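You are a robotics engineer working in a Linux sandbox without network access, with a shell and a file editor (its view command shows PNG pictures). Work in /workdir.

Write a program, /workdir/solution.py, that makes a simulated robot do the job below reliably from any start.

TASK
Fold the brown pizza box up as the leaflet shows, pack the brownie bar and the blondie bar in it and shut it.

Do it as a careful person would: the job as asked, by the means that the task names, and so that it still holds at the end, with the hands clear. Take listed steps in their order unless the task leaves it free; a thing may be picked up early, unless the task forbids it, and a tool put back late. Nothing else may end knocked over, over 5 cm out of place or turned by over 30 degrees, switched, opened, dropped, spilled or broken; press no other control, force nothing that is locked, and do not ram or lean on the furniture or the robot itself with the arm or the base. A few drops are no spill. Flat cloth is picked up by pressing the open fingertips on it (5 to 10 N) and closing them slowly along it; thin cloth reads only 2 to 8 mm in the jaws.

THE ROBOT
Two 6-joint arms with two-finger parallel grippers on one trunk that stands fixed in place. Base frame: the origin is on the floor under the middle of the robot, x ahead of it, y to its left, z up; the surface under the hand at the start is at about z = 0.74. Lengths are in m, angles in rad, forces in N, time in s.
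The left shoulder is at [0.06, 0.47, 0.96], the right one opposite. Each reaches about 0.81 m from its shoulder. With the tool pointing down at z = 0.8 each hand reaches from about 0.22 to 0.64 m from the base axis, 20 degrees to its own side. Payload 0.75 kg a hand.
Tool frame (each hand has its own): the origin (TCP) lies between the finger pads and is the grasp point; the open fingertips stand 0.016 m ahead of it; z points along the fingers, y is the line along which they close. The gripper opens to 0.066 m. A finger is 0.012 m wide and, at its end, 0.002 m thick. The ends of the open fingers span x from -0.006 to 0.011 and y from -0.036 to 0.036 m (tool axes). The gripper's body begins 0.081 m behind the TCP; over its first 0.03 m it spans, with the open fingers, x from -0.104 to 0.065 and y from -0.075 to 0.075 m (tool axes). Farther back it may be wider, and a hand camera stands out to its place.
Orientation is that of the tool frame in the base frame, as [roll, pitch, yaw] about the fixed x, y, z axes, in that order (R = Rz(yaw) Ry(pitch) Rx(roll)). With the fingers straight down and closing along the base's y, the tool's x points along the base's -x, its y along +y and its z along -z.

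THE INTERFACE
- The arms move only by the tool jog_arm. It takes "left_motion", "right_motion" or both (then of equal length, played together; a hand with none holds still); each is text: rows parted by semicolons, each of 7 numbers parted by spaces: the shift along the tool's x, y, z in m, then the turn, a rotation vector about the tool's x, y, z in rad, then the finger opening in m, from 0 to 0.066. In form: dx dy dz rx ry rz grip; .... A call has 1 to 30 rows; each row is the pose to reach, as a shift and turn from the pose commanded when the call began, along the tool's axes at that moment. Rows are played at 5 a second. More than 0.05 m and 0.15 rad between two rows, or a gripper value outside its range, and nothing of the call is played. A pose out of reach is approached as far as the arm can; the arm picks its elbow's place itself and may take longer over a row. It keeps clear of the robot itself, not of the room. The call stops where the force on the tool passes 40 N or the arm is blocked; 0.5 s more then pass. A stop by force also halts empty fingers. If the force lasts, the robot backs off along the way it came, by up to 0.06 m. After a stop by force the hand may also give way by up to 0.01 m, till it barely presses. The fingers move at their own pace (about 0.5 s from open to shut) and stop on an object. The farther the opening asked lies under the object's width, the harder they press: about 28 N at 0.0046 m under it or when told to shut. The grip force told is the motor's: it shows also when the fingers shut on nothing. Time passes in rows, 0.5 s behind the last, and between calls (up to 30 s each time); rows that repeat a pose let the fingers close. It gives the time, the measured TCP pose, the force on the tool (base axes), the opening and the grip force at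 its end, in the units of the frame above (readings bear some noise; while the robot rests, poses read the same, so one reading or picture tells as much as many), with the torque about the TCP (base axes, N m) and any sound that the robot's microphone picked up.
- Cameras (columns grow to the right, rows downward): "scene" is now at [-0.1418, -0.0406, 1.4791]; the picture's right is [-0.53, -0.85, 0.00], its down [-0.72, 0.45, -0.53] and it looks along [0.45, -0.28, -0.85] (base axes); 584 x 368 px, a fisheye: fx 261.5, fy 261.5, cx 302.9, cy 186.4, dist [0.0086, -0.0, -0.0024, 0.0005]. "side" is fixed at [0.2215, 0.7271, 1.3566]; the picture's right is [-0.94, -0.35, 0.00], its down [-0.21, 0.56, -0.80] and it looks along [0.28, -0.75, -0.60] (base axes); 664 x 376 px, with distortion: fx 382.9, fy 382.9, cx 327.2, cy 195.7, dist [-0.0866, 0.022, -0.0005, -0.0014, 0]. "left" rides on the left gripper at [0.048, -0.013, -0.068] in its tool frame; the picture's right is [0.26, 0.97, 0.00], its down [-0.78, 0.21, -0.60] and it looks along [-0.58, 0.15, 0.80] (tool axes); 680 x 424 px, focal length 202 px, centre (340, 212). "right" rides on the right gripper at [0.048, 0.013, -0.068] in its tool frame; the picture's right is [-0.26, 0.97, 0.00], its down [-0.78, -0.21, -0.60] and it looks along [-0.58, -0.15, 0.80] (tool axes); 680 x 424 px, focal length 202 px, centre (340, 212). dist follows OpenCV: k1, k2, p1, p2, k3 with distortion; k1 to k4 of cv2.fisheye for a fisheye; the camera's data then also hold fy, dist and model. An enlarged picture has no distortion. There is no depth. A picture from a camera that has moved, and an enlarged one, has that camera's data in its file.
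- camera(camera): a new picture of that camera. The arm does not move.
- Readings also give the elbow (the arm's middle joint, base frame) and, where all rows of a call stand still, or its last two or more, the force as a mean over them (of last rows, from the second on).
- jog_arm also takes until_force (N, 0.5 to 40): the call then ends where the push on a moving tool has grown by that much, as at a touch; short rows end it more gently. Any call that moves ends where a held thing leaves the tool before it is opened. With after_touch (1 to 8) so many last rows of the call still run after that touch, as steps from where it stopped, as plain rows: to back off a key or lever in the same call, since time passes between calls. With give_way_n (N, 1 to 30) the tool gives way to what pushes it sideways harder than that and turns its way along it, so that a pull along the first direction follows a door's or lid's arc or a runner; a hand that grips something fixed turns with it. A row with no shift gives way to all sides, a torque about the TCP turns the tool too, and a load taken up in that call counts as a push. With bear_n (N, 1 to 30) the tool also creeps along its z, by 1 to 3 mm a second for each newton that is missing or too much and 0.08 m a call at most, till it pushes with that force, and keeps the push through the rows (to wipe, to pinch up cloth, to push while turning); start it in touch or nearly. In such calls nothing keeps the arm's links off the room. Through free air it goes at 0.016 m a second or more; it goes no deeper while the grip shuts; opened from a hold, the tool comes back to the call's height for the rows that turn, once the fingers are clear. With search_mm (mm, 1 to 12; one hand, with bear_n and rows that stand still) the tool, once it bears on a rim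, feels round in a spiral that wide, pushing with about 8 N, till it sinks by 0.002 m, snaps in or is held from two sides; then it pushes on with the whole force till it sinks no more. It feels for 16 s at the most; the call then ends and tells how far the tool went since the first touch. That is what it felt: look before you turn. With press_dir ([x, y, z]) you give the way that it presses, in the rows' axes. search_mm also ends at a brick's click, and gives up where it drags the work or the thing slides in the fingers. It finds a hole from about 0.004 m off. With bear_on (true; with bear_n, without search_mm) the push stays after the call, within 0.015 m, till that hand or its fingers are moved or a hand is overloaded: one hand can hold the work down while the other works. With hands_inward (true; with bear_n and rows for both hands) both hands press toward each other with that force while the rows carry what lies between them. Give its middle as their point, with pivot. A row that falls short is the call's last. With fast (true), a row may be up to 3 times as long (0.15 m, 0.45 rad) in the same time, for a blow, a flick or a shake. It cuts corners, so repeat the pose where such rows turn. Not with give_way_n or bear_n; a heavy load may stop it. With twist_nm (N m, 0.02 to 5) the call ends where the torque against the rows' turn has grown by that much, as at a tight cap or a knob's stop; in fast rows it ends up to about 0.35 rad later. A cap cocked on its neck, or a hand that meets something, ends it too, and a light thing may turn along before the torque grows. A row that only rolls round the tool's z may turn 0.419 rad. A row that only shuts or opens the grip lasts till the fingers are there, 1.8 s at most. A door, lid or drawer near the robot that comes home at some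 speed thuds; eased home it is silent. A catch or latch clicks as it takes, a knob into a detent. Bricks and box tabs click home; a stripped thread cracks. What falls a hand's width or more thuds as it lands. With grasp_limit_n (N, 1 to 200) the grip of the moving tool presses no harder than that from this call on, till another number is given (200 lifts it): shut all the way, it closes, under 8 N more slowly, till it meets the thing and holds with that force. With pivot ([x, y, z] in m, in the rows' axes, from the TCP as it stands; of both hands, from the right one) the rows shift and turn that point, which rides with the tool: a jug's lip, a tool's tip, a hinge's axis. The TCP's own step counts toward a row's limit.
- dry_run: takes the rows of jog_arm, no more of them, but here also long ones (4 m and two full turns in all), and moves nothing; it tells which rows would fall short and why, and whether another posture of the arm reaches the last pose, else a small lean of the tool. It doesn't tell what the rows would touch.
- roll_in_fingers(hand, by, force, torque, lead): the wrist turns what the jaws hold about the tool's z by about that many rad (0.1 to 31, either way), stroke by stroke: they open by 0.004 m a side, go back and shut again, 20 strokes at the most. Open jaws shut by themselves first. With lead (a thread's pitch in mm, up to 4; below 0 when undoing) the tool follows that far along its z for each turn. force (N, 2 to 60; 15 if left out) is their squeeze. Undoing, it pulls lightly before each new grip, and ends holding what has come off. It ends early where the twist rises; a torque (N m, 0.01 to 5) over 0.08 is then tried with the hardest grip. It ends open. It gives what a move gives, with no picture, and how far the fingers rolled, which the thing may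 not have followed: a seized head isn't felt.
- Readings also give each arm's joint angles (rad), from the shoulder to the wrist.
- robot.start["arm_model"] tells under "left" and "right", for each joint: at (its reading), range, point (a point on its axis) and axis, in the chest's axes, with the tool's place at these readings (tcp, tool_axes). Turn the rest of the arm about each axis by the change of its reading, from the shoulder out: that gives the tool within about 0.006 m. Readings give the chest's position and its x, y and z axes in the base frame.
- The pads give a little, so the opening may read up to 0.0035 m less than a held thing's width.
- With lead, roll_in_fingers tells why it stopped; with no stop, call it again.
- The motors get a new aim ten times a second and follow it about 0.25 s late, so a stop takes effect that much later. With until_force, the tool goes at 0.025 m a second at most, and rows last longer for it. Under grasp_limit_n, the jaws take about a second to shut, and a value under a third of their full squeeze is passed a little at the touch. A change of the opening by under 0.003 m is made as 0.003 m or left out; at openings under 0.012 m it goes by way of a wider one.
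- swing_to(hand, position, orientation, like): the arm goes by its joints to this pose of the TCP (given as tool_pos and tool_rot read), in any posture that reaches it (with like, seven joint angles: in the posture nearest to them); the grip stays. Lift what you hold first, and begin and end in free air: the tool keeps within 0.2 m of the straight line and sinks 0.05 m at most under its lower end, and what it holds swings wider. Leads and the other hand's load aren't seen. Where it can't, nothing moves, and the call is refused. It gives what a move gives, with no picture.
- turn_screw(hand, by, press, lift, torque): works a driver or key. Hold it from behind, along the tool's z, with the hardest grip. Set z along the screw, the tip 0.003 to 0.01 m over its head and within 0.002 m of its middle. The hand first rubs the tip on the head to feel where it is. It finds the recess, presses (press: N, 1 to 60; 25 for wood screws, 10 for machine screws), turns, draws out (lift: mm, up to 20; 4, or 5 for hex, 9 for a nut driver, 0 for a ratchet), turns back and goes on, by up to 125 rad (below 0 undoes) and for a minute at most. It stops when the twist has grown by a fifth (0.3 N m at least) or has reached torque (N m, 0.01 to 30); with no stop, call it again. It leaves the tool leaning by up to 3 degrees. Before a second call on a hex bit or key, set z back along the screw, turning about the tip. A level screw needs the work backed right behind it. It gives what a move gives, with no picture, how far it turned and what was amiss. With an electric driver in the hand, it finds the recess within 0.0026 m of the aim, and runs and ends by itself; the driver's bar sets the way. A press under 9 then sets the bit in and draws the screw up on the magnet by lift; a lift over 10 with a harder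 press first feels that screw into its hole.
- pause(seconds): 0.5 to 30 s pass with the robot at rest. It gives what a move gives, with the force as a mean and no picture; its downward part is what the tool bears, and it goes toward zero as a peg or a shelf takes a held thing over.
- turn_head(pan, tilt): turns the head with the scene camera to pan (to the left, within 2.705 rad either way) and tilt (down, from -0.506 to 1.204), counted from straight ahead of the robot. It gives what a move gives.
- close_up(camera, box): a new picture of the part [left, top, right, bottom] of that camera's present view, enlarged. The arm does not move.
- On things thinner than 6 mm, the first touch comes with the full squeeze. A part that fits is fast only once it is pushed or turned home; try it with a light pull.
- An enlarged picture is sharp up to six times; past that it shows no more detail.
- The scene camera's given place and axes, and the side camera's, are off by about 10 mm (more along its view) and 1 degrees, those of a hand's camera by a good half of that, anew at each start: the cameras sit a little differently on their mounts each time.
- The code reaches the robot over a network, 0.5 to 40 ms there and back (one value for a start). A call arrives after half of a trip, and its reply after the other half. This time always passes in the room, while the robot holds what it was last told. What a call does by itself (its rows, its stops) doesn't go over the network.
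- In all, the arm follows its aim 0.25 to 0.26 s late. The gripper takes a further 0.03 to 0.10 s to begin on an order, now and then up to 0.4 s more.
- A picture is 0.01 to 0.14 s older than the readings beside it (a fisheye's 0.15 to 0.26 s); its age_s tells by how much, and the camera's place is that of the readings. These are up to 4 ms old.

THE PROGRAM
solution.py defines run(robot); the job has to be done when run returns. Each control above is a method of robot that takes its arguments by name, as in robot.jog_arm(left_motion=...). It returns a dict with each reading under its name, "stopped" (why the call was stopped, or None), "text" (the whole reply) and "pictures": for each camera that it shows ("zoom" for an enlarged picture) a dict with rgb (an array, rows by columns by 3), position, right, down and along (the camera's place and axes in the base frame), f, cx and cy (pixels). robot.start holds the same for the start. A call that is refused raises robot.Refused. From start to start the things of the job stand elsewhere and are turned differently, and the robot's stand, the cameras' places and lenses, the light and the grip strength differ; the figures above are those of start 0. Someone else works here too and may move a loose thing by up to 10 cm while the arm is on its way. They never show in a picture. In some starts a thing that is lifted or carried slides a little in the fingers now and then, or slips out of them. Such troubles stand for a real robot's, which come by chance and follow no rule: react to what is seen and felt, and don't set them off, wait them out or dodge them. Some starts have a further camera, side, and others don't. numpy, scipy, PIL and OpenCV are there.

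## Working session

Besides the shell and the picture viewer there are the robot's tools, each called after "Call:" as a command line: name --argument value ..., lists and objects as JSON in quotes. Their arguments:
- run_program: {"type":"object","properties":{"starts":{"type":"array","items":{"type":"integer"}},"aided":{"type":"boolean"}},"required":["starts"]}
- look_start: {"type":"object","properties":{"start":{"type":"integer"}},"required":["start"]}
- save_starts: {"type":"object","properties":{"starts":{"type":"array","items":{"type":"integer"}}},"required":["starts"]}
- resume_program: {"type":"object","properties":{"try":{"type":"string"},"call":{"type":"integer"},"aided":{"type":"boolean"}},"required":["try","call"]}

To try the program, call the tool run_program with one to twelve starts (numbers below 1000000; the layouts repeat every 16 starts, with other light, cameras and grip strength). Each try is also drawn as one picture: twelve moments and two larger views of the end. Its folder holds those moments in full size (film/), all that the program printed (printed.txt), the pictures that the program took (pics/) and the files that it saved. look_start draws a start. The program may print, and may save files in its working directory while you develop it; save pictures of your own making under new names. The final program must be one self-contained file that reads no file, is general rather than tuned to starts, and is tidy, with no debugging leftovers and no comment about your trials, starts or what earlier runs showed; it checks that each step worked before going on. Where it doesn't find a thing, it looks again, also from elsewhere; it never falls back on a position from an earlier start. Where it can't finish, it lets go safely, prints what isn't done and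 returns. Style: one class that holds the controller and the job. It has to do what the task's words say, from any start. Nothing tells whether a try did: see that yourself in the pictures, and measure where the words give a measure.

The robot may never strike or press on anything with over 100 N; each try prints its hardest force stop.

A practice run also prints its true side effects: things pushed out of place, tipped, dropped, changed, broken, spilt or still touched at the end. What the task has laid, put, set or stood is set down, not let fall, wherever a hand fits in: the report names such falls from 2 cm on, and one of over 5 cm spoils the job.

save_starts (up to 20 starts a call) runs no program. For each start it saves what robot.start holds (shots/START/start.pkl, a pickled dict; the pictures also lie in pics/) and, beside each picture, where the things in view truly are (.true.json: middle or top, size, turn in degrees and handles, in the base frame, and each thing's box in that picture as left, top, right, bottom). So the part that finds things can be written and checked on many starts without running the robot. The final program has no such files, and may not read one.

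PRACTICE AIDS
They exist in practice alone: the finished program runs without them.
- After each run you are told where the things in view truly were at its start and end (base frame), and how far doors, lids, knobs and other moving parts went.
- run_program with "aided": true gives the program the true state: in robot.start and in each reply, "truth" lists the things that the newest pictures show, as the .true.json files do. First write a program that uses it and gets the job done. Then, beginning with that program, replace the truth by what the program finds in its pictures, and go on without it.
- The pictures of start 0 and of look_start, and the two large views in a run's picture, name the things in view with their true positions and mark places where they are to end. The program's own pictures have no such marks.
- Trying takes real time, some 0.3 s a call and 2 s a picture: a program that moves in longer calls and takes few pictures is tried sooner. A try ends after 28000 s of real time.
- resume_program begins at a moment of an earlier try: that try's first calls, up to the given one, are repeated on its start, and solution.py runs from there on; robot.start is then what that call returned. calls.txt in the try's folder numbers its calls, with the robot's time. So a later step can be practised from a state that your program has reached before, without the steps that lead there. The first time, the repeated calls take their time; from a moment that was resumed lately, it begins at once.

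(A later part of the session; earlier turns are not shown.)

```bash
cd /workdir && sed -n 560,1080p job.py
```

```text
        sideways *= np.sign(dot(sideways, outward) + 1e-9)[:, None]
        (inner, inner_gap), (outer, outer_gap) = (first_panel(poses, view.place, points + k * sideways * (2.5 * step + 1))
                                                  for k in (-1, 1))
        faces = axes[:, :, 2] * np.sign(dot(view.place - shifts, axes[:, :, 2]))[:, None]
        level = (outer >= 0) & (dot(faces[outer], faces[EDGES.panel]) > cos(10)) & (abs(outer_gap) < 12)
        joined = EDGES.crease & (outer == PARENTS[EDGES.panel])
        topmost = ~EDGES.crease & (outward[:, 2] > 0.6) & (dot(outward, rays) < -0.6) & (outer_gap > -2)
        topmost &= (inner == EDGES.panel) | (inner_gap > 0) & ((inner >= 0) | (outer < 0))
        usable = topmost | (inner == EDGES.panel) & (joined | (outer_gap > -2) & ~level)
        usable &= np.linalg.norm(np.cross(rays, along), axis=1) > 0.3
        topmost &= outer >= 0
        points = points + CARD / 2 * np.where(joined[:, None], unit(faces[EDGES.panel] + faces[outer] + 1e-9),
                                              normal * (np.sign(dot(sideways, normal)) * ~topmost)[:, None])

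        offsets = np.arange(-reach - 4, reach + 4.1, 0.5)
        middle, beside, ahead = (project(view, points + shift)[:, None, None] for shift in (0, sideways * step, along))
        pixels = middle + (beside - middle) * offsets[:, None, None] + (ahead - middle) * np.linspace(-2, 2, 5)[:, None]
        red, _, blue = np.moveaxis(sample(view.rgb, pixels) + 1e-3, -1, 0)
        lit = gaussian_filter1d(1.0 * is_robot(red, blue).any(2), 2, axis=1) < 0.02
        light, brown = np.log(red).mean(2), np.log(red / blue).mean(2)

        def slope(profile, width):
            return gaussian_filter1d(profile, width, axis=1, order=1, mode='nearest')

        scores = np.select([kind[:, None] for kind in (outer < 0, topmost, level)],
                           [-16 * slope(brown, 2), -50 * slope(slope(light, 1.5), 1.5), 250 * slope(slope(light, 3), 3)],
                           30 * abs(slope(light, 2))) * lit
        usable &= lit[:, len(offsets) // 2]
        found, clear = peaks(scores[:, 8:-8] * np.exp(-0.5 * (offsets[8:-8] / reach) ** 2), offsets[8:-8], 0.3)
        clear &= usable
        return SimpleNamespace(panel=EDGES.panel[clear], points=points[clear], ways=(sideways / step)[clear],
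                               misses=found[clear], expected=usable.sum())

    def cover(self, view, poses):
        """How much more of what is brown than of the bare table the box would cover in a view."""
        red, _, blue = np.moveaxis(view.rgb[4::8, 4::8], -1, 0)
        evidence = np.clip((np.log(red / blue) - 0.22) * 9, -1, 1) * ~is_robot(red, blue)
        rows, columns = np.nonzero(evidence)
        rays = np.column_stack([(np.column_stack([columns, rows]) * 8 + 4.5 - view.centre) / view.focal, np.ones(len(rows))])
        return evidence[rows, columns][first_panel(poses, view.place, view.place + rays @ view.axes.T)[0] >= 0].sum()

    def fit(self, views, box, angles, slack, folds, reaches):
        """Fits the box, the cameras and some folds to views. Slack and folds tell how far they may be off."""
        def state():
            shifts, turns = change[3 + len(folds):].reshape(-1, 2, 3).transpose(1, 0, 2)
            return ([moved(view, shift, spin(np.radians(turned))) for view, shift, turned in zip(views, shifts, turns)],
                    box + change[:3], {**angles, **{name: angles[name] + more for name, more in zip(folds, change[3:])}})

        def slopes(edges, number):
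            def turning(centre, axis):
                return np.radians(dot(np.cross(axis, edges.points - centre), edges.ways))

            columns = [*edges.ways.T[:2], turning(poses[1][0], Z)]
            for name in folds:
                (point, direction), (axes, shift) = hinge_of(name), (part[NUMBERS[name]] for part in poses)
                columns.append(turning(axes @ point + shift, axes @ direction) * np.isin(edges.panel, carried_by(name)))
            camera = np.zeros((len(views), 6, len(edges.panel)))
            camera[number] = *edges.ways.T, *(turning(cameras[number].place, axis) for axis in np.eye(3))
            return np.vstack([columns, *-camera]).T

        spread = np.array([slack, slack, slack / 3, *folds.values(), *np.repeat([view.slack for view in views], 3)])
        change = np.zeros(len(spread))
        for reach in reaches:
            cameras, *shape = state()
            poses = panel_poses(*shape)
            found = [self.match_edges(camera, poses, reach) for camera in cameras]
            effects = np.vstack([slopes(edges, number) for number, edges in enumerate(found)]) * spread
            misses = np.concatenate([edges.misses for edges in found])
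            for scale in (reach / 2, reach / 4):
                weights = 0.25 / (scale ** 2 + misses ** 2)
                step = np.linalg.solve(effects.T * weights @ effects + np.eye(len(spread)),
                                       effects.T @ (weights * misses) - change / (spread + 1e-9))
                change, misses = change + step * spread, misses - effects @ step
        cameras, *shape = state()
        good, expected = np.sum(abs(misses) < 1.2), sum(edges.expected for edges in found)
        cover = sum(self.cover(camera, panel_poses(*shape)) for camera in cameras)
        return SimpleNamespace(views=cameras, box=shape[0], angles=shape[1], share=good / max(expected, 100),
                               good=good, expected=expected, cover=cover,  # dev
                               score=good - 0.45 * expected + 0.5 * cover)

    def from_above(self, view, height, centre, span, cell):
        """A level square of a view, rows along y and columns along x: its places, and how light, how
        yellow and how red they are against the bare table."""
        places = np.dstack(np.meshgrid(*[np.arange(-span, span + 0.1, cell)] * 2)) + centre[:2]
        pixels = project(view, np.dstack([places, np.full(places.shape[:2], TABLE + height)]))
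        red, green, blue = np.moveaxis(sample(view.rgb, pixels) + 1e-3, -1, 0)
        return SimpleNamespace(places=places, cell=cell, light=red, yellow=np.log(green / blue), red=np.log(red / green))

    def best_cover(self, top, evidence, shape, radius, yaws):
        """Where a shape covers the most evidence: how much, what share of its area that is, and its place and turn."""
        cells = int(radius / top.cell)
        grid = np.dstack(np.meshgrid(*[np.arange(-cells, cells + 1) * top.cell] * 2))
        padded = cv2.copyMakeBorder(np.float32(evidence), *[cells] * 4, cv2.BORDER_CONSTANT)
        found = []
        for yaw in yaws:
            weights = np.float32(shape(grid @ turn(Z, yaw)[:2, :2]))
            _, score, _, (column, row) = cv2.minMaxLoc(cv2.matchTemplate(padded, weights, cv2.TM_CCORR))
            found.append((score, score / weights[weights > 0].sum(), *top.places[row, column], yaw))
        score, share, *place = max(found)
        return SimpleNamespace(score=score, share=share, place=np.array(place))

    def find_box(self, view, turns, state):
        """Where the box, in that state and turned by no more than that, best covers what is brown in a view."""
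        top = self.from_above(view, 0, WALL_WORK, 500, 4)
        evidence = np.clip((top.yellow + top.red - 0.17) * 9, -1, 1) * (top.light > 0.45)
        origin, frame = self.box_frame()
        points = origin + (top.places - WALL_WORK[:2]).reshape(-1, 2) @ frame[:, :2].T
        shown = first_panel(panel_poses(self.box, {**self.angles, **state}), view.place, points)[0] >= 0
        return self.best_cover(top, evidence, lambda places: sample(shown.reshape(evidence.shape), places / 4 + 125.5),
                               400, self.box[2] + np.arange(-turns, turns + 1, 2))

    def find_bar(self, view, name, centre, span, cell):
        """The place and turn of a bar near a centre in a view, or None."""
        def shape(places):
            beyond = (abs(places) - BAR[:2] / 2).max(-1)
            return np.clip(0.5 - beyond / cell, 0, 1) * 2 - (beyond < 14)

        top = self.from_above(view, BAR[2], centre, span, cell)
        if name == 'brownie':
            evidence = (top.light > 0.12) & (top.light < 0.65) & (top.red > 0.2) & (top.red > top.yellow)
        else:
            evidence = (top.light > 0.5) & (top.red > 0.04) & (top.yellow > top.red + 0.2)
        found = self.best_cover(top, evidence, shape, 85, np.arange(-90, 90, cell))
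        self.note(f'{name} {found.share:.2f} {found.place}')
        return found.place if found.share > 0.5 else None

    def finger_outline(self):
        """Points on the open fingertips' outline in the tool's frame, their directions and their side."""
        rows = []
        for side in (-1, 1):
            near, far = np.array([6.17, OPEN / 2, 16]), np.array([-3.26, OPEN / 2, 16])
            outer, back = np.array([0.206, 0.435, -1]), np.array([-0.377, 0.11, -1])
            for first, last, count in ((near + 2.9 * V + 28 * outer, near + 2.9 * V + 1.5 * outer, 14),
                                       (near - 1.4 * U, far + 1.4 * U, 8), (far + 1.5 * back, far + 40 * back, 14)):
                rows += [(*place * (1, side, 1), *unit(last - first) * (1, side, 1), side)
                         for place in np.linspace(first, last, count)]
        rows = np.array(rows)
        return rows[:, :3], rows[:, 3:6], rows[:, 6:]

    def find_fingers(self, arm, views):
        """Finds the fingertips in a hand's pictures; returns their miss as a function of the camera's mount."""
        places, along, side = self.finger_outline()
        bright = np.minimum(np.max([view.rgb[..., 0] * view.exposure for view in views], 0), 164)

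        def outline(mount, shifts=NONE):
            place, axes = self.camera_mount(arm, mount)
            view = SimpleNamespace(**{**vars(views[0]), 'place': place, 'axes': axes})
            pixels, ahead = project(view, places - shifts), project(view, places + along - shifts)
            return pixels, ahead, unit(ahead - pixels)[..., ::-1] * (-1, 1) * side

        shifts = np.stack(np.meshgrid(*[np.arange(-18, 19, 1.5)] * 3), -1).reshape(-1, 1, 3)
        pixels, _, normals = outline(np.zeros(6), shifts)
        contrast = sample(bright, pixels + 3 * normals) - sample(bright, pixels - 3 * normals)
        mount = np.append(shifts[contrast.sum(1).argmax(), 0], NONE)
        for reach in (5, 3, 2):
            pixels, _, normals = outline(mount)
            offsets = np.arange(-reach - 3, reach + 3.1, 0.25)
            profile = sample(bright, pixels[:, None] + normals[:, None] * offsets[:, None])
            found, clear = peaks(gaussian_filter1d(profile, 3, axis=1, order=1)[:, 12:-12], offsets[12:-12], 3)
            seen = pixels + normals * found[:, None]

            def misses(mount):
                return across(*outline(mount)[:2], seen)[clear]

            mount = least_squares(lambda mount: np.append(misses(mount), mount[3:] * 50), mount, loss='soft_l1',
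                                  f_scale=0.4, x_scale='jac').x
        if np.sum(abs(misses(mount)) < 1) < 40:
            raise Setback(f'the {arm.name} camera does not show its fingertips')
        arm.mount = mount
        return misses

    def adjust(self, sights, fingers):
        """Fits the joints' offsets, the cameras' mounts and the box's place to where the cameras saw themselves."""
        def misses(values):
            origin, frame = self.box_frame(values[24:])
            rows = []
            for arm, (offsets, mount) in zip(self.arms, values[:24].reshape(2, 2, 6)):
                rows += [offsets / 0.035, mount / np.repeat((5, 0.01), 3), fingers[arm.name](mount)]
                for joints, seen_place, seen_axes in sights[arm.name].values():
                    place, axes = self.camera_pose(arm, joints, offsets, mount)
                    rows += [(place + 100 * axes[:, 2] - origin - frame @ (seen_place + 100 * seen_axes[:, 2])) / 0.7,
                             spin_of(axes.T @ frame @ seen_axes) / 0.003]
            return np.concatenate(rows)

        start = np.concatenate([part for arm in self.arms for part in (arm.offsets, arm.mount)] + [self.box])
        result = least_squares(misses, start, loss='soft_l1', f_scale=1.5, x_scale='jac', max_nfev=12)
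        for arm, (offsets, mount) in zip(self.arms, result.x[:24].reshape(2, 2, 6)):
            arm.offsets, arm.mount = offsets, mount
        self.box = result.x[24:]
        return result.cost / sum(map(len, sights.values()))

    def scene_views(self):
        """Pictures of the table, with the hands out of the way and the head turned another way each time."""
        self.park(*self.arms)
        for pan, tilt in GAZES:
            self.call('turn_head', pan=pan, tilt=tilt)
            self.call('pause', seconds=0.6)
            self.overview = self.scene_view(self.call('camera', camera='scene')['pictures']['scene'])
            yield self.overview

    def survey(self, turns, states=({},)):
        """Finds the box roughly, in whichever of the states it is."""
        for view in self.scene_views():
            found = max((self.find_box(view, turns, state) for state in states), key=lambda found: found.score)
            self.note(f'box {found.share:.2f} {found.place}')
            if found.share > 0.3:
                self.box = found.place
                return
        raise Setback('the box is nowhere to be seen')

    def tour(self, arm):
        """Pictures of the table from several postures of an arm."""
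        origin, frame = self.box_frame()
        centre, home, views = (np.array([390, 20, TABLE]) - origin) @ frame, self.homeward(arm), []
        for back, aside, height, lean, roll in ((40, 0, 190, 0, 0), (90, 50, 130, 15, 40), (30, -60, 120, 15, -40),
                                                (120, -30, 110, 30, -20), (20, 40, 100, 25, 10), (130, 0, 120, -5, 0)):
            axes = self.facing(arm, -Z * cos(lean) - home * sin(lean), np.cross(Z, home)) @ turn(Z, roll)
            self.swing(arm, centre + back * home + aside * np.cross(Z, home) + height * Z, axes, grip=OPEN)
            self.settle(arm, tries=1)
            views.append(self.hand_view(arm))
        self.park(arm)
        return views

    def sight(self, view, tilts):
        """A view of the flat blank with its camera put where it truly stood; None if that is unclear."""
        for tilt in tilts:
            fit = self.fit([moved(view, NONE, spin(np.radians(tilt)))], self.box, self.angles, 0, {}, (30, 20, 12, 6, 3, 2))
            if fit.share > 0.68:
                self.note(f'{fit.good} of {fit.expected} {tilt}')
                return fit.views[0]
        return None

    def calibrate(self):
        """Looks at the flat blank from several postures to learn where the hands and the cameras truly are."""
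        views = {arm.name: self.tour(arm) for arm in self.arms}
        fingers = {arm.name: self.find_fingers(arm, views[arm.name]) for arm in self.arms}
< truncated lines 237-238 >
...=3), key=np.linalg.norm)
        for again, arm in itertools.product((False, True), self.arms):
            seen = sights[arm.name]
            for number, view in enumerate(views[arm.name]):
                view.slack, (view.place, view.axes) = (25, 4), self.camera_pose(arm, view.joints, arm.offsets, arm.mount)
                if number not in seen and (true := self.sight(view, tilts[:1 if again else 7 if seen else 27])):
                    origin, frame = self.box_frame()
                    seen[number] = view.joints, (true.place - origin) @ frame, frame.T @ true.axes
                    misfit = self.adjust(sights, fingers)
        self.note(f'adjusted {misfit:.1f} {[len(seen) for seen in sights.values()]}')
        self.scene_error = NONE, np.eye(3)
        view = self.box_view()
        view.slack = 15, 1.5
        true = self.sight(view, np.divide(tilts, 4))
        if min(map(len, sights.values())) < 3 or misfit > 20 or not true:
            raise Setback('the views of the blank do not agree')
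        self.scene_error = true.place - view.place, true.axes @ view.axes.T

    def interpret(self, views, choices, slack):
        """The best fit of the box to views. Each choice lists states that some folds may be in, the likeliest first."""
        def worth(fit):
            return fit.score + 6 * sum(all(abs(fit.angles[name] - angle) < 6 for name, angle in states[0].items())
                                       for states in choices)

        def best_of(states, box, angles, reaches):
            return max((self.fit(views, box, {**angles, **state}, slack, folds, reaches) for state in states), key=worth)

        folds = {name: 3 for name, angle in self.angles.items() if angle and not (self.locked and name in LOCKED)}
        folds.update({name: 8 for states in choices for state in states for name in state})
        best = best_of(choices[0] if choices else [{}], self.box, self.angles, (3 * slack, 1.5 * slack, 4, 2))
        for states in choices:
            best = best_of([{}, *states], best.box, best.angles, (8, 4, 2))
        for name in ('back', 'lid', 'flap'):
            if best.share < 0.8 and name in folds:
                states = [{name: best.angles[name] + more} for more in (0, -14, -7, 7, 14)]
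                best = best_of(states, best.box, best.angles, (15, 8, 4, 2))
        return best

    def update(self, views, choices, slack):
        """Takes the box's place and folds from views of the hands' cameras and one of the scene camera."""
        views = [*views, self.box_view()]
        fit = self.interpret(views, choices, slack)
        self.note_fit(views, fit, choices, slack)
        if fit.share < 0.58:
            raise Setback('the box is not where it was')
        self.box, self.angles = fit.box, fit.angles
        return fit.views

    def locate(self, arm, *choices):
        """Finds the box and its folds from where a hand is, and its place as that hand has to reckon with it."""
        view = self.hand_view(arm)
        true = self.update([view], choices, 5)[0]
        error = true.place - view.place + 100 * (true.axes - view.axes)[:, 2]
        self.box = self.box - (*error[:2], 0)

    def hover(self, arm, point, axes, tip=TIP, grip=None, choices=()):
        """Goes to a place near the work and finds the box anew from there."""
        self.travel(arm, point, axes, tip, grip)
        self.settle(arm, tries=1)
        self.locate(arm, *choices)

    def look(self, *choices):
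        """Finds the box and its folds from high above, with each hand in turn. The hands end parked."""
        views = []
        self.park(*self.arms)
        for arm in self.arms:
            home = self.homeward(arm)
            self.travel(arm, 70 * home + 175 * Z, self.facing(arm, 0.1 * home - Z, np.cross(Z, home)))
            self.settle(arm, tries=1)
            views.append(self.hand_view(arm))
            self.park(arm)
        self.update(views, choices, 10)

    def find_anew(self, *choices):
        """Finds the box again, wherever it now is."""
        self.survey(30, choices[0])
        self.look(*choices)

    def on_panel(self, name, spot, angles=None):
        """Where a spot of the flat blank now is in the box's frame, and how its panel is turned."""
        axes, shift = (part[NUMBERS[name]] for part in panel_poses(NONE, {**self.angles, **(angles or {})}))
        return axes @ (*spot, CARD / 2) + shift - TABLE * Z, axes

    # --------------------------------------------------------------- folding

    def hold(self, arm, u, v, lean, force=25, closing=U):
        """Presses the floor of the box on the table with shut fingers; afresh, if they have been shoved."""
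        pressing = arm.force.any() and np.linalg.norm(self.reading[arm.name + '_force']) < force + 8
        if pressing and np.linalg.norm(self.pose(arm, TIP)[0] - (u, v, 0)) < 20:
            return
        axes = self.facing(arm, -np.array([*lean, 1]), closing)
        self.travel(arm, np.array([u, v, 15.0]), axes, grip=0, height=15 if arm.force.any() else 90)
        self.settle(arm, tries=1)
        self.line(arm, np.array([u, v, 4.0]), step=6)
        self.line(arm, force=-force * Z)
        self.play()
        self.note(f"hold {force} {np.round(self.reading[arm.name + '_force'])}", arm)

    def carry(self, arms, goal, pull):
        """Moves the hands that hold the box along with it to a goal, and makes up for what they lag behind."""
        start, holds = self.box, [(self.pose(arm, TIP)[0], *self.pose(arm, TIP, arm.aim), arm.force) for arm in arms]
        steps = int(max(np.linalg.norm(goal[:2] - start[:2]) / 6, abs(goal[2] - start[2]) / 1.5)) + 1
        for part in np.arange(1, steps + 1) / steps:
            self.box = start + (goal - start) * part
            for arm, (_, point, axes, press) in zip(arms, holds):
                way = unit(point - self.pose(arm, TIP, arm.aim)[0])
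                self.queue(arm, self.solve(arm, point - axes @ TIP, axes), 0, press + pull * way)
        for _ in range(2):
            self.play()
            for arm, (touch, *_) in zip(arms, holds):
                lag = np.clip(touch - self.pose(arm, TIP)[0], -15, 15) * (1, 1, 0)
                self.note(f'lag {lag}')
                self.line(arm, self.pose(arm, TIP, arm.aim)[0] + lag, force=arm.force, step=6)
        self.play()
        for arm in arms:
            arm.aim = self.joints(arm)

    def drag(self, goal, leeway=20):
        """Slides the box to a goal if it is far off: by its front wall once that is locked, else under two fingertips."""
        for attempt in range(3):
            if np.linalg.norm((goal - self.box) * (1, 1, 2.5)) < (14 if attempt else leeway):
                return
            if self.locked:
                self.clamp(0, 1)
                self.carry([self.right], goal, 0)
                self.unclamp()
            else:
                for arm, v in zip(self.arms, (85, -130) if max(self.angles.values()) < 12 else (200, -25)):
                    for u, lean in itertools.product((0, 25, 50, 75), np.outer((0.3, 0.45, 0.12), self.homeward(arm))):
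                        if self.comfortable(arm, np.array([u, v, 0]), self.facing(arm, -Z - lean, U)):
                            break
                    self.hold(arm, u, v, lean[:2], force=14)
                    arm.aim = self.joints(arm)
                    self.line(arm, force=-9 * Z)
                self.play()
                self.carry(self.arms, goal, 3.5)
                for arm in self.arms:
                    self.let_go(arm)
                self.play()
            self.look()

    def let_go(self, arm, height=90):
        self.line(arm, rows=2)
        self.rise(arm, height)

    def hook(self, arm, inward, lean):
        """Tool axes and fingertip corner for catching an edge with the inside of the outer finger."""
        along = np.cross(Z, inward)
        along = along * np.sign(along @ self.homeward(arm))
        skew = unit(inward - 0.25 * along)
        fingers = unit(-Z * cos(lean) - np.cross(np.cross(skew, along), skew) * sin(lean) + 0.11 * skew)
        axes = self.facing(arm, fingers, unit(skew + 0.11 * Z))
        return axes, np.array([6.2 if axes[2, 0] < 0 else -3.3, -np.sign(axes[:, 1] @ inward) * OPEN / 2, 16])

    def catch(self, arm, edge, inward, corner, push):
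        """Slides a fingertip over the table against a flat panel's edge and presses on it, so that friction
        can lift the panel. Returns where the fingertip then is."""
        holder = self.other(arm)
        self.line(arm, edge - 8 * inward + 8 * Z, tip=corner, step=12)
        self.line(arm, edge - 8 * inward - 4 * Z, tip=corner, step=4)
        self.play()
        arm.aim = self.joints(arm)
        level = self.pose(arm, corner)[0][2] * Z
        self.note(f'level {level[2]:.1f}')
        self.line(arm, edge + 3 * inward + level, tip=corner, force=4 * inward - 2 * Z, step=2.5)
        self.play()
        self.note('caught', arm, corner, edge)
        arm.aim = self.joints(arm)
        self.line(arm, force=push * inward - 2 * Z, rows=4)
        self.line(holder, force=holder.force[2] * Z - 0.5 * push * inward, rows=4)
        return self.pose(arm, corner)[0]

    def pry(self, arm, states, edge, inward, radius, lean):
        """Gets a flat panel off the table. Friction carries it up and leaves it ajar; a second, lighter
        stroke then has its edge on the face of the finger."""
        axes, corner = self.hook(arm, inward, lean)
        holder, pressing = self.other(arm), self.other(arm).force
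        for attempt in range(7):
            spot, push = edge + np.cross(Z, inward) * 5 * (attempt % 3), 14.0 + min(attempt, 3)
            outside = spot - 8 * inward
            self.travel(arm, outside + 55 * Z, axes, corner, OPEN, height=55 if attempt else 90)
            self.settle(arm, tries=1)
            self.locate(arm, states)
            if sum(self.angles[name] for name in states[0]) > 15:
                return
            start = self.catch(arm, spot, inward, corner, push)
            for rise in (1, 2, 3.5, 5.5, 8, 11, 14, 17, 20, 23):
                angle = np.degrees(np.arcsin(rise / radius))
                goal = start + radius * (1 - cos(angle)) * inward + rise * Z
                self.line(arm, goal, tip=corner, force=push * (cos(angle) * inward - sin(angle) * Z) + min(3, rise / 8) * Z)
            self.play()
            self.note('lift', arm, corner, goal)
            self.line(holder, force=pressing - 2 * inward, rows=3)
            self.line(arm, goal + 2 * Z, tip=corner, rows=3)
            self.line(arm, outside + goal[2] * Z, tip=corner)
            self.line(arm, outside, tip=corner, step=8)
            self.line(arm, edge + 2 * inward, tip=corner, step=5)
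            for angle in np.arange(8, 69, 6):
                goal = edge + (radius * (1 - cos(angle)) + 2) * inward + max(0, radius * sin(angle) - 9) * Z
                self.line(arm, goal, tip=corner, force=np.interp(angle, (25, 70), (7, 2)) * inward, step=6)
            self.play()
            self.note('scoop', arm, corner, goal)
            self.line(holder, force=pressing)
            self.line(arm, outside + goal[2] * Z, tip=corner)
        raise Setback('a panel would not come off the table')

    def bend(self, name, goal, peak, stroke):
        """Bends a crease to a peak, farther if need be, until it springs back to about its goal."""
        for attempt in itertools.count():
            if self.angles[name] > goal - 5:
                return
            if attempt == 3:
                raise Setback(f'the {name} does not stay up')
            stroke(name, peak)
            if self.angles[name] > 0.75 * goal:
                peak += min(goal - self.angles[name], 8)

    def pry_side(self, name):
        sign = SIDES[name.split()[0]]
        arm, v = self.left if sign > 0 else self.right, 57 - 7 * sign
        self.stand_by(arm)
        self.hold(self.other(arm), -70 * sign, v, (-0.05 - 0.27 * sign, 0.08 - 0.55 * sign), force=27)
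        self.pry(arm, sweep(name, 0, 40), np.array([143.0 * sign, v, 0]), -sign * U, 52, 23 + 9 * sign)

    def crease_side(self, name, peak):
        """Bends a side wall far over and holds it there, so that it springs back to about upright."""
        sign = SIDES[name.split()[0]]
        arm = self.left if sign > 0 else self.right
        if arm.force.any():
            self.stand_by(arm)
        self.hold(self.other(arm), *((-20, -70, (-0.12, -0.4)) if sign > 0 else (40, 84, (-0.1, 0.55))))
        inward, hinge = -sign * U, np.array([91.0 * sign, 62 * arm.sign, CARD / 2])
        axes, corner = self.hook(arm, inward, 23 + 9 * sign)

        def wall(angle, radius=38):
            return hinge + radius * (sin(angle) * Z - cos(angle) * inward) - sin(angle) * inward - cos(angle) * Z

        self.hover(arm, wall(15, 62) + 50 * Z, axes, corner, OPEN)
        self.line(arm, wall(15, 60), axes, corner)
        for angle in np.linspace(30, 125, 12):
            self.line(arm, wall(angle), tip=corner)
        self.settle(arm, tries=1)
        self.note('125', arm, corner, wall(125))
        self.line(arm, wall(peak), tip=corner, rows=3)
        self.settle(arm, tries=3)
        self.call('pause', seconds=4)
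        self.note('peak', arm, corner, wall(peak))
        self.line(arm, wall(105), tip=corner)
        self.line(arm, wall(60, 42), tip=corner)
        self.rise(arm, 90)
        self.settle(arm, tries=1)
        self.locate(arm, sweep(name, 86, 30))

    def raise_sides(self):
        self.drag(WALL_WORK)
        for name in ('near side', 'far side'):
            if self.angles[name] < 15:
                self.pry_side(name)
        for name in ('far side', 'near side'):
            self.bend(name, 85, 141, self.crease_side)

    def pinch_fold(self, arm, name, spot, fingers, camera, peak, seconds=4):
        """Pinches a panel at a spot and bends it over its hinge, so that it springs back to 0.6 of that."""
        def grasp(angle, back=0):
            sides = {side: np.interp(angle, (60, 120), (self.angles[side], 89)) for side in ('near side', 'far side')}
            point, axes = self.on_panel(name, spot, {**sides, name: angle})
            return point - back * (axes @ jaws)[:, 2], axes @ jaws

        jaws = tool_axes(fingers, np.cross(fingers, camera))
        self.hover(arm, *grasp(self.angles[name], 55), grip=36)
        start = self.angles[name]
        self.line(arm, *grasp(start), step=12)
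        self.line(arm, grip=0)
        self.line(arm, rows=3)
        for angle in np.linspace(start, peak, int(peak - start) // 6 + 1):
            self.line(arm, *grasp(angle))
        self.play()
        self.call('pause', seconds=seconds)
        self.note('peak', arm, TIP, grasp(peak)[0])
        for angle in np.linspace(peak, 0.6 * peak, 10):
            self.line(arm, *grasp(angle))
        self.line(arm, grip=OPEN / 2)
        self.line(arm, rows=2)
        self.line(arm, *grasp(0.6 * peak, 60), grip=OPEN)
```

```bash
cd /workdir && sed -n 1080,1400p job.py
```

```text
        self.line(arm, *grasp(0.6 * peak, 60), grip=OPEN)
        self.settle(arm, tries=1)
        self.locate(arm, [{name: angle} for angle in (0.6 * peak - 4, 0.45 * peak, start)])

    def fold_ear(self, name, peak):
        which, end, _ = name.split()
        arm, sign = self.right if end == 'front' else self.left, SIDES[which]
        if end == 'front':
            self.hold(self.left, 40, 84, (-0.1, 0.55))
        else:
            self.stand_by(arm)
            self.clamp(6 - 62 * sign, 15)
        fingers = -sign * U - 0.12 * (1 + sign) * arm.sign * V
        self.pinch_fold(arm, name, (119 * sign, 127 * arm.sign), fingers, sign * arm.sign * V, peak)
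        if end == 'back':
            self.stand_by(arm)
            self.unclamp()

    def fold_front_ears(self):
        self.drag(WALL_WORK)
        for which in SIDES:
            self.bend(which + ' front ear', 75, 135, self.fold_ear)

    def raise_front(self):
        arm = self.right
        self.hold(self.left, 40, 84, (-0.1, 0.55))
        if self.angles['front'] > 30:
            return
        self.pry(arm, FRONT_STATES[-3:], np.array([76, -202.3, 0]), V, 54, 8)
        axes = self.facing(arm, -Z + 0.55 * V, V)
        corner = TIP - V * np.sign(axes[1, 1]) * OPEN / 2
        self.line(arm, np.array([0, -215.0, 55]), axes, corner)
        self.line(arm, np.array([0, -212.0, 5]), tip=corner, step=10)
        self.line(arm, np.array([0, -178.0, 7]), tip=corner, step=8)
        for angle in range(12, 91, 6):
            self.line(arm, np.array([0, -95.5 - 72 * cos(angle), 72 * sin(angle)]), tip=corner, force=V * angle / 70)
        self.settle(arm, tries=1)
        self.call('pause', seconds=3)
        self.note('front up', arm, corner)
        self.line(arm, np.array([0, -135.0, 65]), tip=corner)
        self.line(arm, np.array([0, -185.0, 65]), tip=corner)
        self.rise(arm, 125)
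        self.settle(arm, tries=1)
        self.locate(arm, FRONT_STATES[-5:])
        if self.angles['front'] < 30:
            raise Setback('the front wall did not come up')

    def astride(self, upper, lower):
        """The right hand's pose that has its fingertips at two points, one either side of a crease along u."""
        return dict(point=(upper + lower) / 2, grip=np.linalg.norm(upper - lower),
                    axes=self.facing(self.right, np.cross(upper - lower, U), upper - lower))

    def roll_inner_wall(self):
        """One finger pushes the inner wall over and, when that is level, draws the front wall back against
        the other finger, so that the ears slip under. The jaws end shut on the double wall."""
        arm = self.right
        poses = [self.astride(np.array([55.0, *step[:2]]), np.array([55.0, *step[2:]])) for step in ROLL]
        self.travel(arm, **poses[0])
        self.settle(arm, tries=1)
        for attempt in itertools.count():
            for pose in poses[1:11 if attempt else 10]:
                self.line(arm, **pose, step=8, rows=3)
            self.line(arm, rows=6)
            self.play()
            self.note(f'roll {self.opening(arm):.0f}', arm, TIP, pose['point'])
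            if attempt and self.pose(arm, TIP)[0][2] < 51 + 2 * attempt:
                break
            for pose in poses[8::-1]:
                self.line(arm, **pose, step=12)
            if attempt == 3:
                self.play()
                raise Setback('the inner wall catches on the ears')
            self.play()  # dev
            self.note('back')
        for pose in poses[11:]:
            self.line(arm, **pose, step=8, rows=3)
        self.line(arm, grip=0, rows=3)
        self.line(arm, rows=4)
        self.play()
        self.note(f'pinch {self.opening(arm):.1f}', arm)
        if self.pose(arm, TIP)[0][2] > 40 or not 3.8 < self.opening(arm) < 9:
            raise Setback('the inner wall did not come down')

    def press_tabs(self):
        """Presses on top of the lightly pinched double wall until its tabs sit in their slots."""
        arm, spot, aside = self.left, np.array([-55, -88, 57.0]), np.array([-70, 30, 110.0])
        self.let_go(arm)
        self.limit_grip(self.right, 3)
        self.travel(arm, aside, self.facing(arm, np.array([0.36, -0.4, -1]), U), grip=0)
        self.line(arm, spot + 18 * Z)
        self.settle(arm)
        self.line(arm, spot, step=5)
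        self.line(arm, force=-30 * Z)
        self.line(arm, rows=3)
        self.play()
        self.note(f'pressed {self.opening(self.right):.1f}', arm)
        self.line(self.right, grip=OPEN, rows=3)
        self.play(grasp_limit_n=200)
        self.let_go(arm, 75)
        self.line(arm, aside)
        self.stand_by(arm)
        self.rise(self.right, 90)

    def lock_front(self):
        """Raises the front wall and rolls the inner wall over the ears, until the tabs are heard or seen to be in."""
        def latched():
            return self.angles['front'] > 80 and (self.clicks > 1 or self.angles['top'] + self.angles['inner'] > 172)

        self.drag(WALL_WORK)
        if not latched():
            self.raise_front()
            self.clicks = 0
            self.roll_inner_wall()
            self.press_tabs()
            self.look([LOCKED, *FRONT_STATES[1:]])
        if not latched():
            raise Setback('the tabs did not catch')
        self.locked = True
        self.angles.update(LOCKED)

    def fold_back_ears(self):
        self.drag(WALL_WORK)
        for which in SIDES:
            self.bend(which + ' back ear', 73, 150, self.fold_ear)

    def clamp(self, u, force):
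        """Holds the box down by its front wall with the right hand."""
        arm = self.right
        self.travel(arm, np.array([u, -92.3, 33]), self.facing(arm, -Z, V), grip=40)
        self.settle(arm)
        self.line(arm, grip=0, rows=4)
        self.line(arm, force=-force * Z)
        self.play()

    def unclamp(self):
        self.line(self.right, rows=2)
        self.line(self.right, grip=40, rows=4)
        self.rise(self.right, 90)

    def firm_front(self):
        """Presses the top of the front wall level again, since clamping makes it ride up."""
        arm, spot = self.right, np.array([0, -92.3, 56])
        self.hover(arm, spot + 35 * Z, self.facing(arm, -Z, U), grip=0)
        self.line(arm, spot + 10 * Z)
        self.settle(arm)
        self.line(arm, spot, step=5)
        self.line(arm, force=-25 * Z)
        self.line(arm, force=arm.force, rows=3)
        self.play()
        self.note(f"firmed {np.round(self.reading[arm.name + '_force'])}", arm)
        self.let_go(arm)

    def pry_lid(self):
        """Lifts the flat lid by friction on the flap's edge, so far that it stays ajar."""
        arm, edge = self.left, np.array([0, 374.3, 0])
        axes, corner = self.hook(arm, -V, 8)
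        for attempt in range(7):
            self.hold_floor()
            self.hover(arm, edge + 40 * V + 130 * Z, axes, corner, OPEN, [AJAR_STATES])
            if self.on_panel('flap', edge[:2])[0][2] > 15:
                return
            self.hover(arm, edge + 8 * V + 45 * Z, axes, corner)
            start = self.catch(arm, edge + 5 * (attempt % 3) * U, -V, corner, 13)
            for angle in (0.3, 0.6, 1, 1.5, 2.2, 3, 4, 5, *range(7, 30, 2), *range(30, 52, 3)):
                along = cos(angle) * V + sin(angle) * Z
                self.line(arm, start + 227.6 * (along - V), tip=corner, force=-np.interp(angle, (30, 50), (13, 6)) * along)
            self.play()
            self.note('up', arm, corner, start + 227.6 * (along - V))
            self.line(self.right, force=self.right.force[2] * Z)
            self.line(arm, rows=10)
            for angle, radius in ((42, 235), (33, 255), (28, 285)):
                self.line(arm, (0, 146.7, 0) + radius * (cos(angle) * V + sin(angle) * Z), tip=corner)
        raise Setback('the lid would not come off the table')

    def raise_back(self):
        """Takes the lid by its flap and pulls the back wall upright with it."""
        arm, ajar, pressing = self.left, self.angles['back'] + self.angles['lid'], self.right.force

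        def grasp(back, away=0):
            lid, flap = (np.interp(back, (0, 40, 90), angles) for angles in ((ajar, 8, 10), (50 - ajar, 15, -20)))
            point, axes = self.on_panel('flap', (0, 350), {'back': back, 'lid': lid, 'flap': flap})
            return point + away * axes[:, 1], self.facing(arm, -axes[:, 1], axes[:, 2])

        axes = grasp(0)[1]
        lower = TIP - V * np.sign(axes[2, 1]) * 20
        outside, under = (np.maximum(self.on_panel('flap', (0, v))[0] + shift, (-np.inf, 0, 2))
                          for v, shift in ((374, 14 * (V - Z)), (355, -9 * Z)))
        self.line(self.right, force=pressing / 2)
        self.travel(arm, outside + 6 * Z, axes, lower, grip=40, height=outside[2] + 60)
        self.settle(arm, tries=1)
        self.line(arm, outside, tip=lower, step=4)
        self.line(arm, under, tip=lower, step=6)
        self.line(arm, *grasp(0), grip=0, rows=6)
        self.line(arm, rows=3)
        self.play()
        self.note('pinched', arm)
        self.line(self.right, force=pressing)
        for back in range(0, 91, 5):
            self.line(arm, *grasp(back), force=np.interp(back, (20, 70), (0, 6)) * (cos(back) * V + sin(back) * Z))
        self.play()
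        self.call('pause', seconds=4)
        self.note('held', arm)
        for back in range(85, 49, -5):
            self.line(arm, *grasp(back))
        self.line(arm, grip=40, rows=3)
        self.line(arm, *grasp(50, 70), grip=OPEN)
        self.settle(arm, tries=1)
        self.locate(arm, AJAR_STATES)

    def raise_lid(self):
        if self.angles['back'] < 15:
            self.drag(LID_WORK)
            self.firm_front()
            self.pry_lid()
            self.raise_back()
        if self.angles['back'] < 15:
            raise Setback('the back wall did not come up')

    def hold_floor(self):
        """Holds the box down while its lid is worked on, unless the bars weigh it down."""
        if not self.packed:
            self.hold(self.right, 0, -20, (-0.1, -0.35), force=21, closing=V)

    def fold_lid_part(self, name, peak):
        self.hold_floor()
        if name == 'flap':
            self.pinch_fold(self.left, name, (0, 355), -V, -U, peak)
        else:
            sign = SIDES[name.split()[0]]
            if self.angles[name] < 28:
                self.pinch_fold(self.left, name, (122 * sign, 297), -V + 0.12 * sign * U, sign * U, 100, 0.5)
            if self.angles[name] > 28:
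                self.pinch_fold(self.left, name, (125 * sign, 299), -V - (0.3 * sign + 0.04) * U, sign * U, peak, 12)

    def fold_lid(self):
        self.drag(LID_WORK, 30)
        for which in SIDES:
            self.bend(which + ' wing', 91, 154, self.fold_lid_part)
        self.bend('flap', 60, 115, self.fold_lid_part)
        self.park(*self.arms)

    # --------------------------------------------------------------- packing

    def in_box(self, place):
        """A place and turn on the table as a point and axes in the box's frame."""
        origin, frame = self.box_frame()
        return (np.array([*place[:2], TABLE]) - origin) @ frame, turn(Z, place[2] - self.box[2])

    def spot_bar(self, name):
        """Finds a bar with the scene camera."""
        for view in self.scene_views():
            if (place := self.find_bar(view, name, WALL_WORK, 600, 4)) is not None:
                return place
        raise Setback(f'the {name} bar is nowhere to be seen')

    def box_distance(self, places, boxes):
        """How far places on the table are from the box as it slides through those poses."""
        points = np.column_stack([places.reshape(-1, 2), np.full(places.size // 2, TABLE)])
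        poses = [panel_poses(box, self.angles) for box in boxes]
        covered = np.any([first_panel(pose, 1e6 * Z, points)[0] >= 0 for pose in poses], 0)
        edges = cKDTree(np.vstack([edge_points(pose)[:, :2] for pose in poses]))
        return edges.query(places)[0] * ~covered.reshape(places.shape[:-1])

    def bare_table(self, top):
        """Where a view from above shows the bare table, leaving a margin round the leaflet's bluer paper."""
        pale = (top.light > 0.55) & (top.yellow + top.red < 0.21)
        tint = cv2.blur(top.yellow, (5, 5))
        paper = cv2.erode(np.uint8(pale & (tint < np.median(tint[pale]) - 0.04)), np.ones((3, 3)))
        return pale & (cv2.distanceTransform(1 - paper, cv2.DIST_L2, 5) > 50 / top.cell)

    def free_places(self, place, boxes):
        """Roomy places for a bar on the bare table, clear of the box; first those that the nearer arm reaches best."""
        top = self.from_above(self.overview, 0, WALL_WORK, 400, 4)
        own = (abs((top.places - place[:2]) @ turn(Z, place[2])[:2, :2]) < BAR[:2] / 2 + 20).all(2)
        free = (own | self.bare_table(top)) & (self.box_distance(top.places, boxes) > 24)
        room = cv2.distanceTransform(np.uint8(np.pad(free, 1)), cv2.DIST_L2, 5)[1:-1, 1:-1] * top.cell
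        reach = top.places - (60, 470 * np.sign(place[1]))
        room = np.min([sample(room, (top.places + step * unit(reach) - top.places[0, 0]) / top.cell + 0.5)
                       for step in (-42, 0, 42)], 0)
        worth = np.minimum(room, 52) - 0.02 * np.linalg.norm(top.places - place[:2], axis=2)
        goals = np.dstack([top.places, np.degrees(np.arctan2(reach[..., 1], reach[..., 0]))])
        bands = [(room > 38) & (np.linalg.norm(reach, axis=2) < limit) for limit in range(570, 700, 20)]
        return [goals[band][worth[band].argmax()] for band in bands if band.any()]

    def comfortable(self, arm, point, axes):
        """Whether a hand can come down to a pose with a bent arm and wrist, clear of the robot's plate."""
        origin, frame = self.box_frame()
        point, axes = origin + frame @ (point - axes @ TIP), frame @ axes
        corners = point + HAND @ axes.T
        postures = np.array([inverse(point + up * Z, axes, arm.sign, UPRIGHT) for up in (0, 75)])
        return ((postures > JOINT_LOW + (0.1, 0.1, 0.24, 0.1, 2.05, 0.15)).all() and (postures < JOINT_HIGH - 0.08).all()
                and ((corners[:, 0] > PLATE[0] + 15) | (corners[:, 2] > PLATE[1] + 8)).all())

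    def plan_move(self, place, goals, steepest):
        """The most upright way to take a bar to one of the goals: the arm, its tool's axes in the bar's
        frame at either end, and the goal. None if there is no way."""
        leans = itertools.product((9, 0, 18, -9, -18, *range(22, steepest + 1, 4)), (0, 6, -6, 12, -12, 16, -16),
                                  (0, 4, -4, 8, -8, 12, -12))
        leans = sorted(leans, key=lambda lean: abs(lean[0] - 5) + 4 * abs(lean[1]) + 1.5 * abs(lean[2]))
        point, axes = self.in_box(place)
        for goal, (along, *asides), arm in itertools.product(goals, leans, (self.right, self.left)):
            first, last = (tool_axes((sin(along), sin(aside), -cos(along)), V) for aside in asides)
            end, end_axes = self.in_box(goal)
            for take in (first, turn(Z, 180) @ first):
                if self.comfortable(arm, point + 8 * Z, axes @ take) and self.comfortable(arm, end + 8 * Z, end_axes @ last):
                    return SimpleNamespace(arm=arm, take=take, put=last, goal=goal)
        return None

    def holds_bar(self, arm):
        return 41 < self.opening(arm) < 57 and self.reading[arm.name + '_grip_force'] > 1.5

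    def pick_bar(self, name, place, planner):
        """Grips a bar gently across its middle and lifts it; returns the planner's way of moving it."""
        height, arm = 80, None
        for _ in range(12):
            if height > 40:
                plan = planner(place)
                if not plan:
                    raise Setback(f'the {name} bar is out of reach')
                if arm and arm is not plan.arm:
                    self.park(arm)
```

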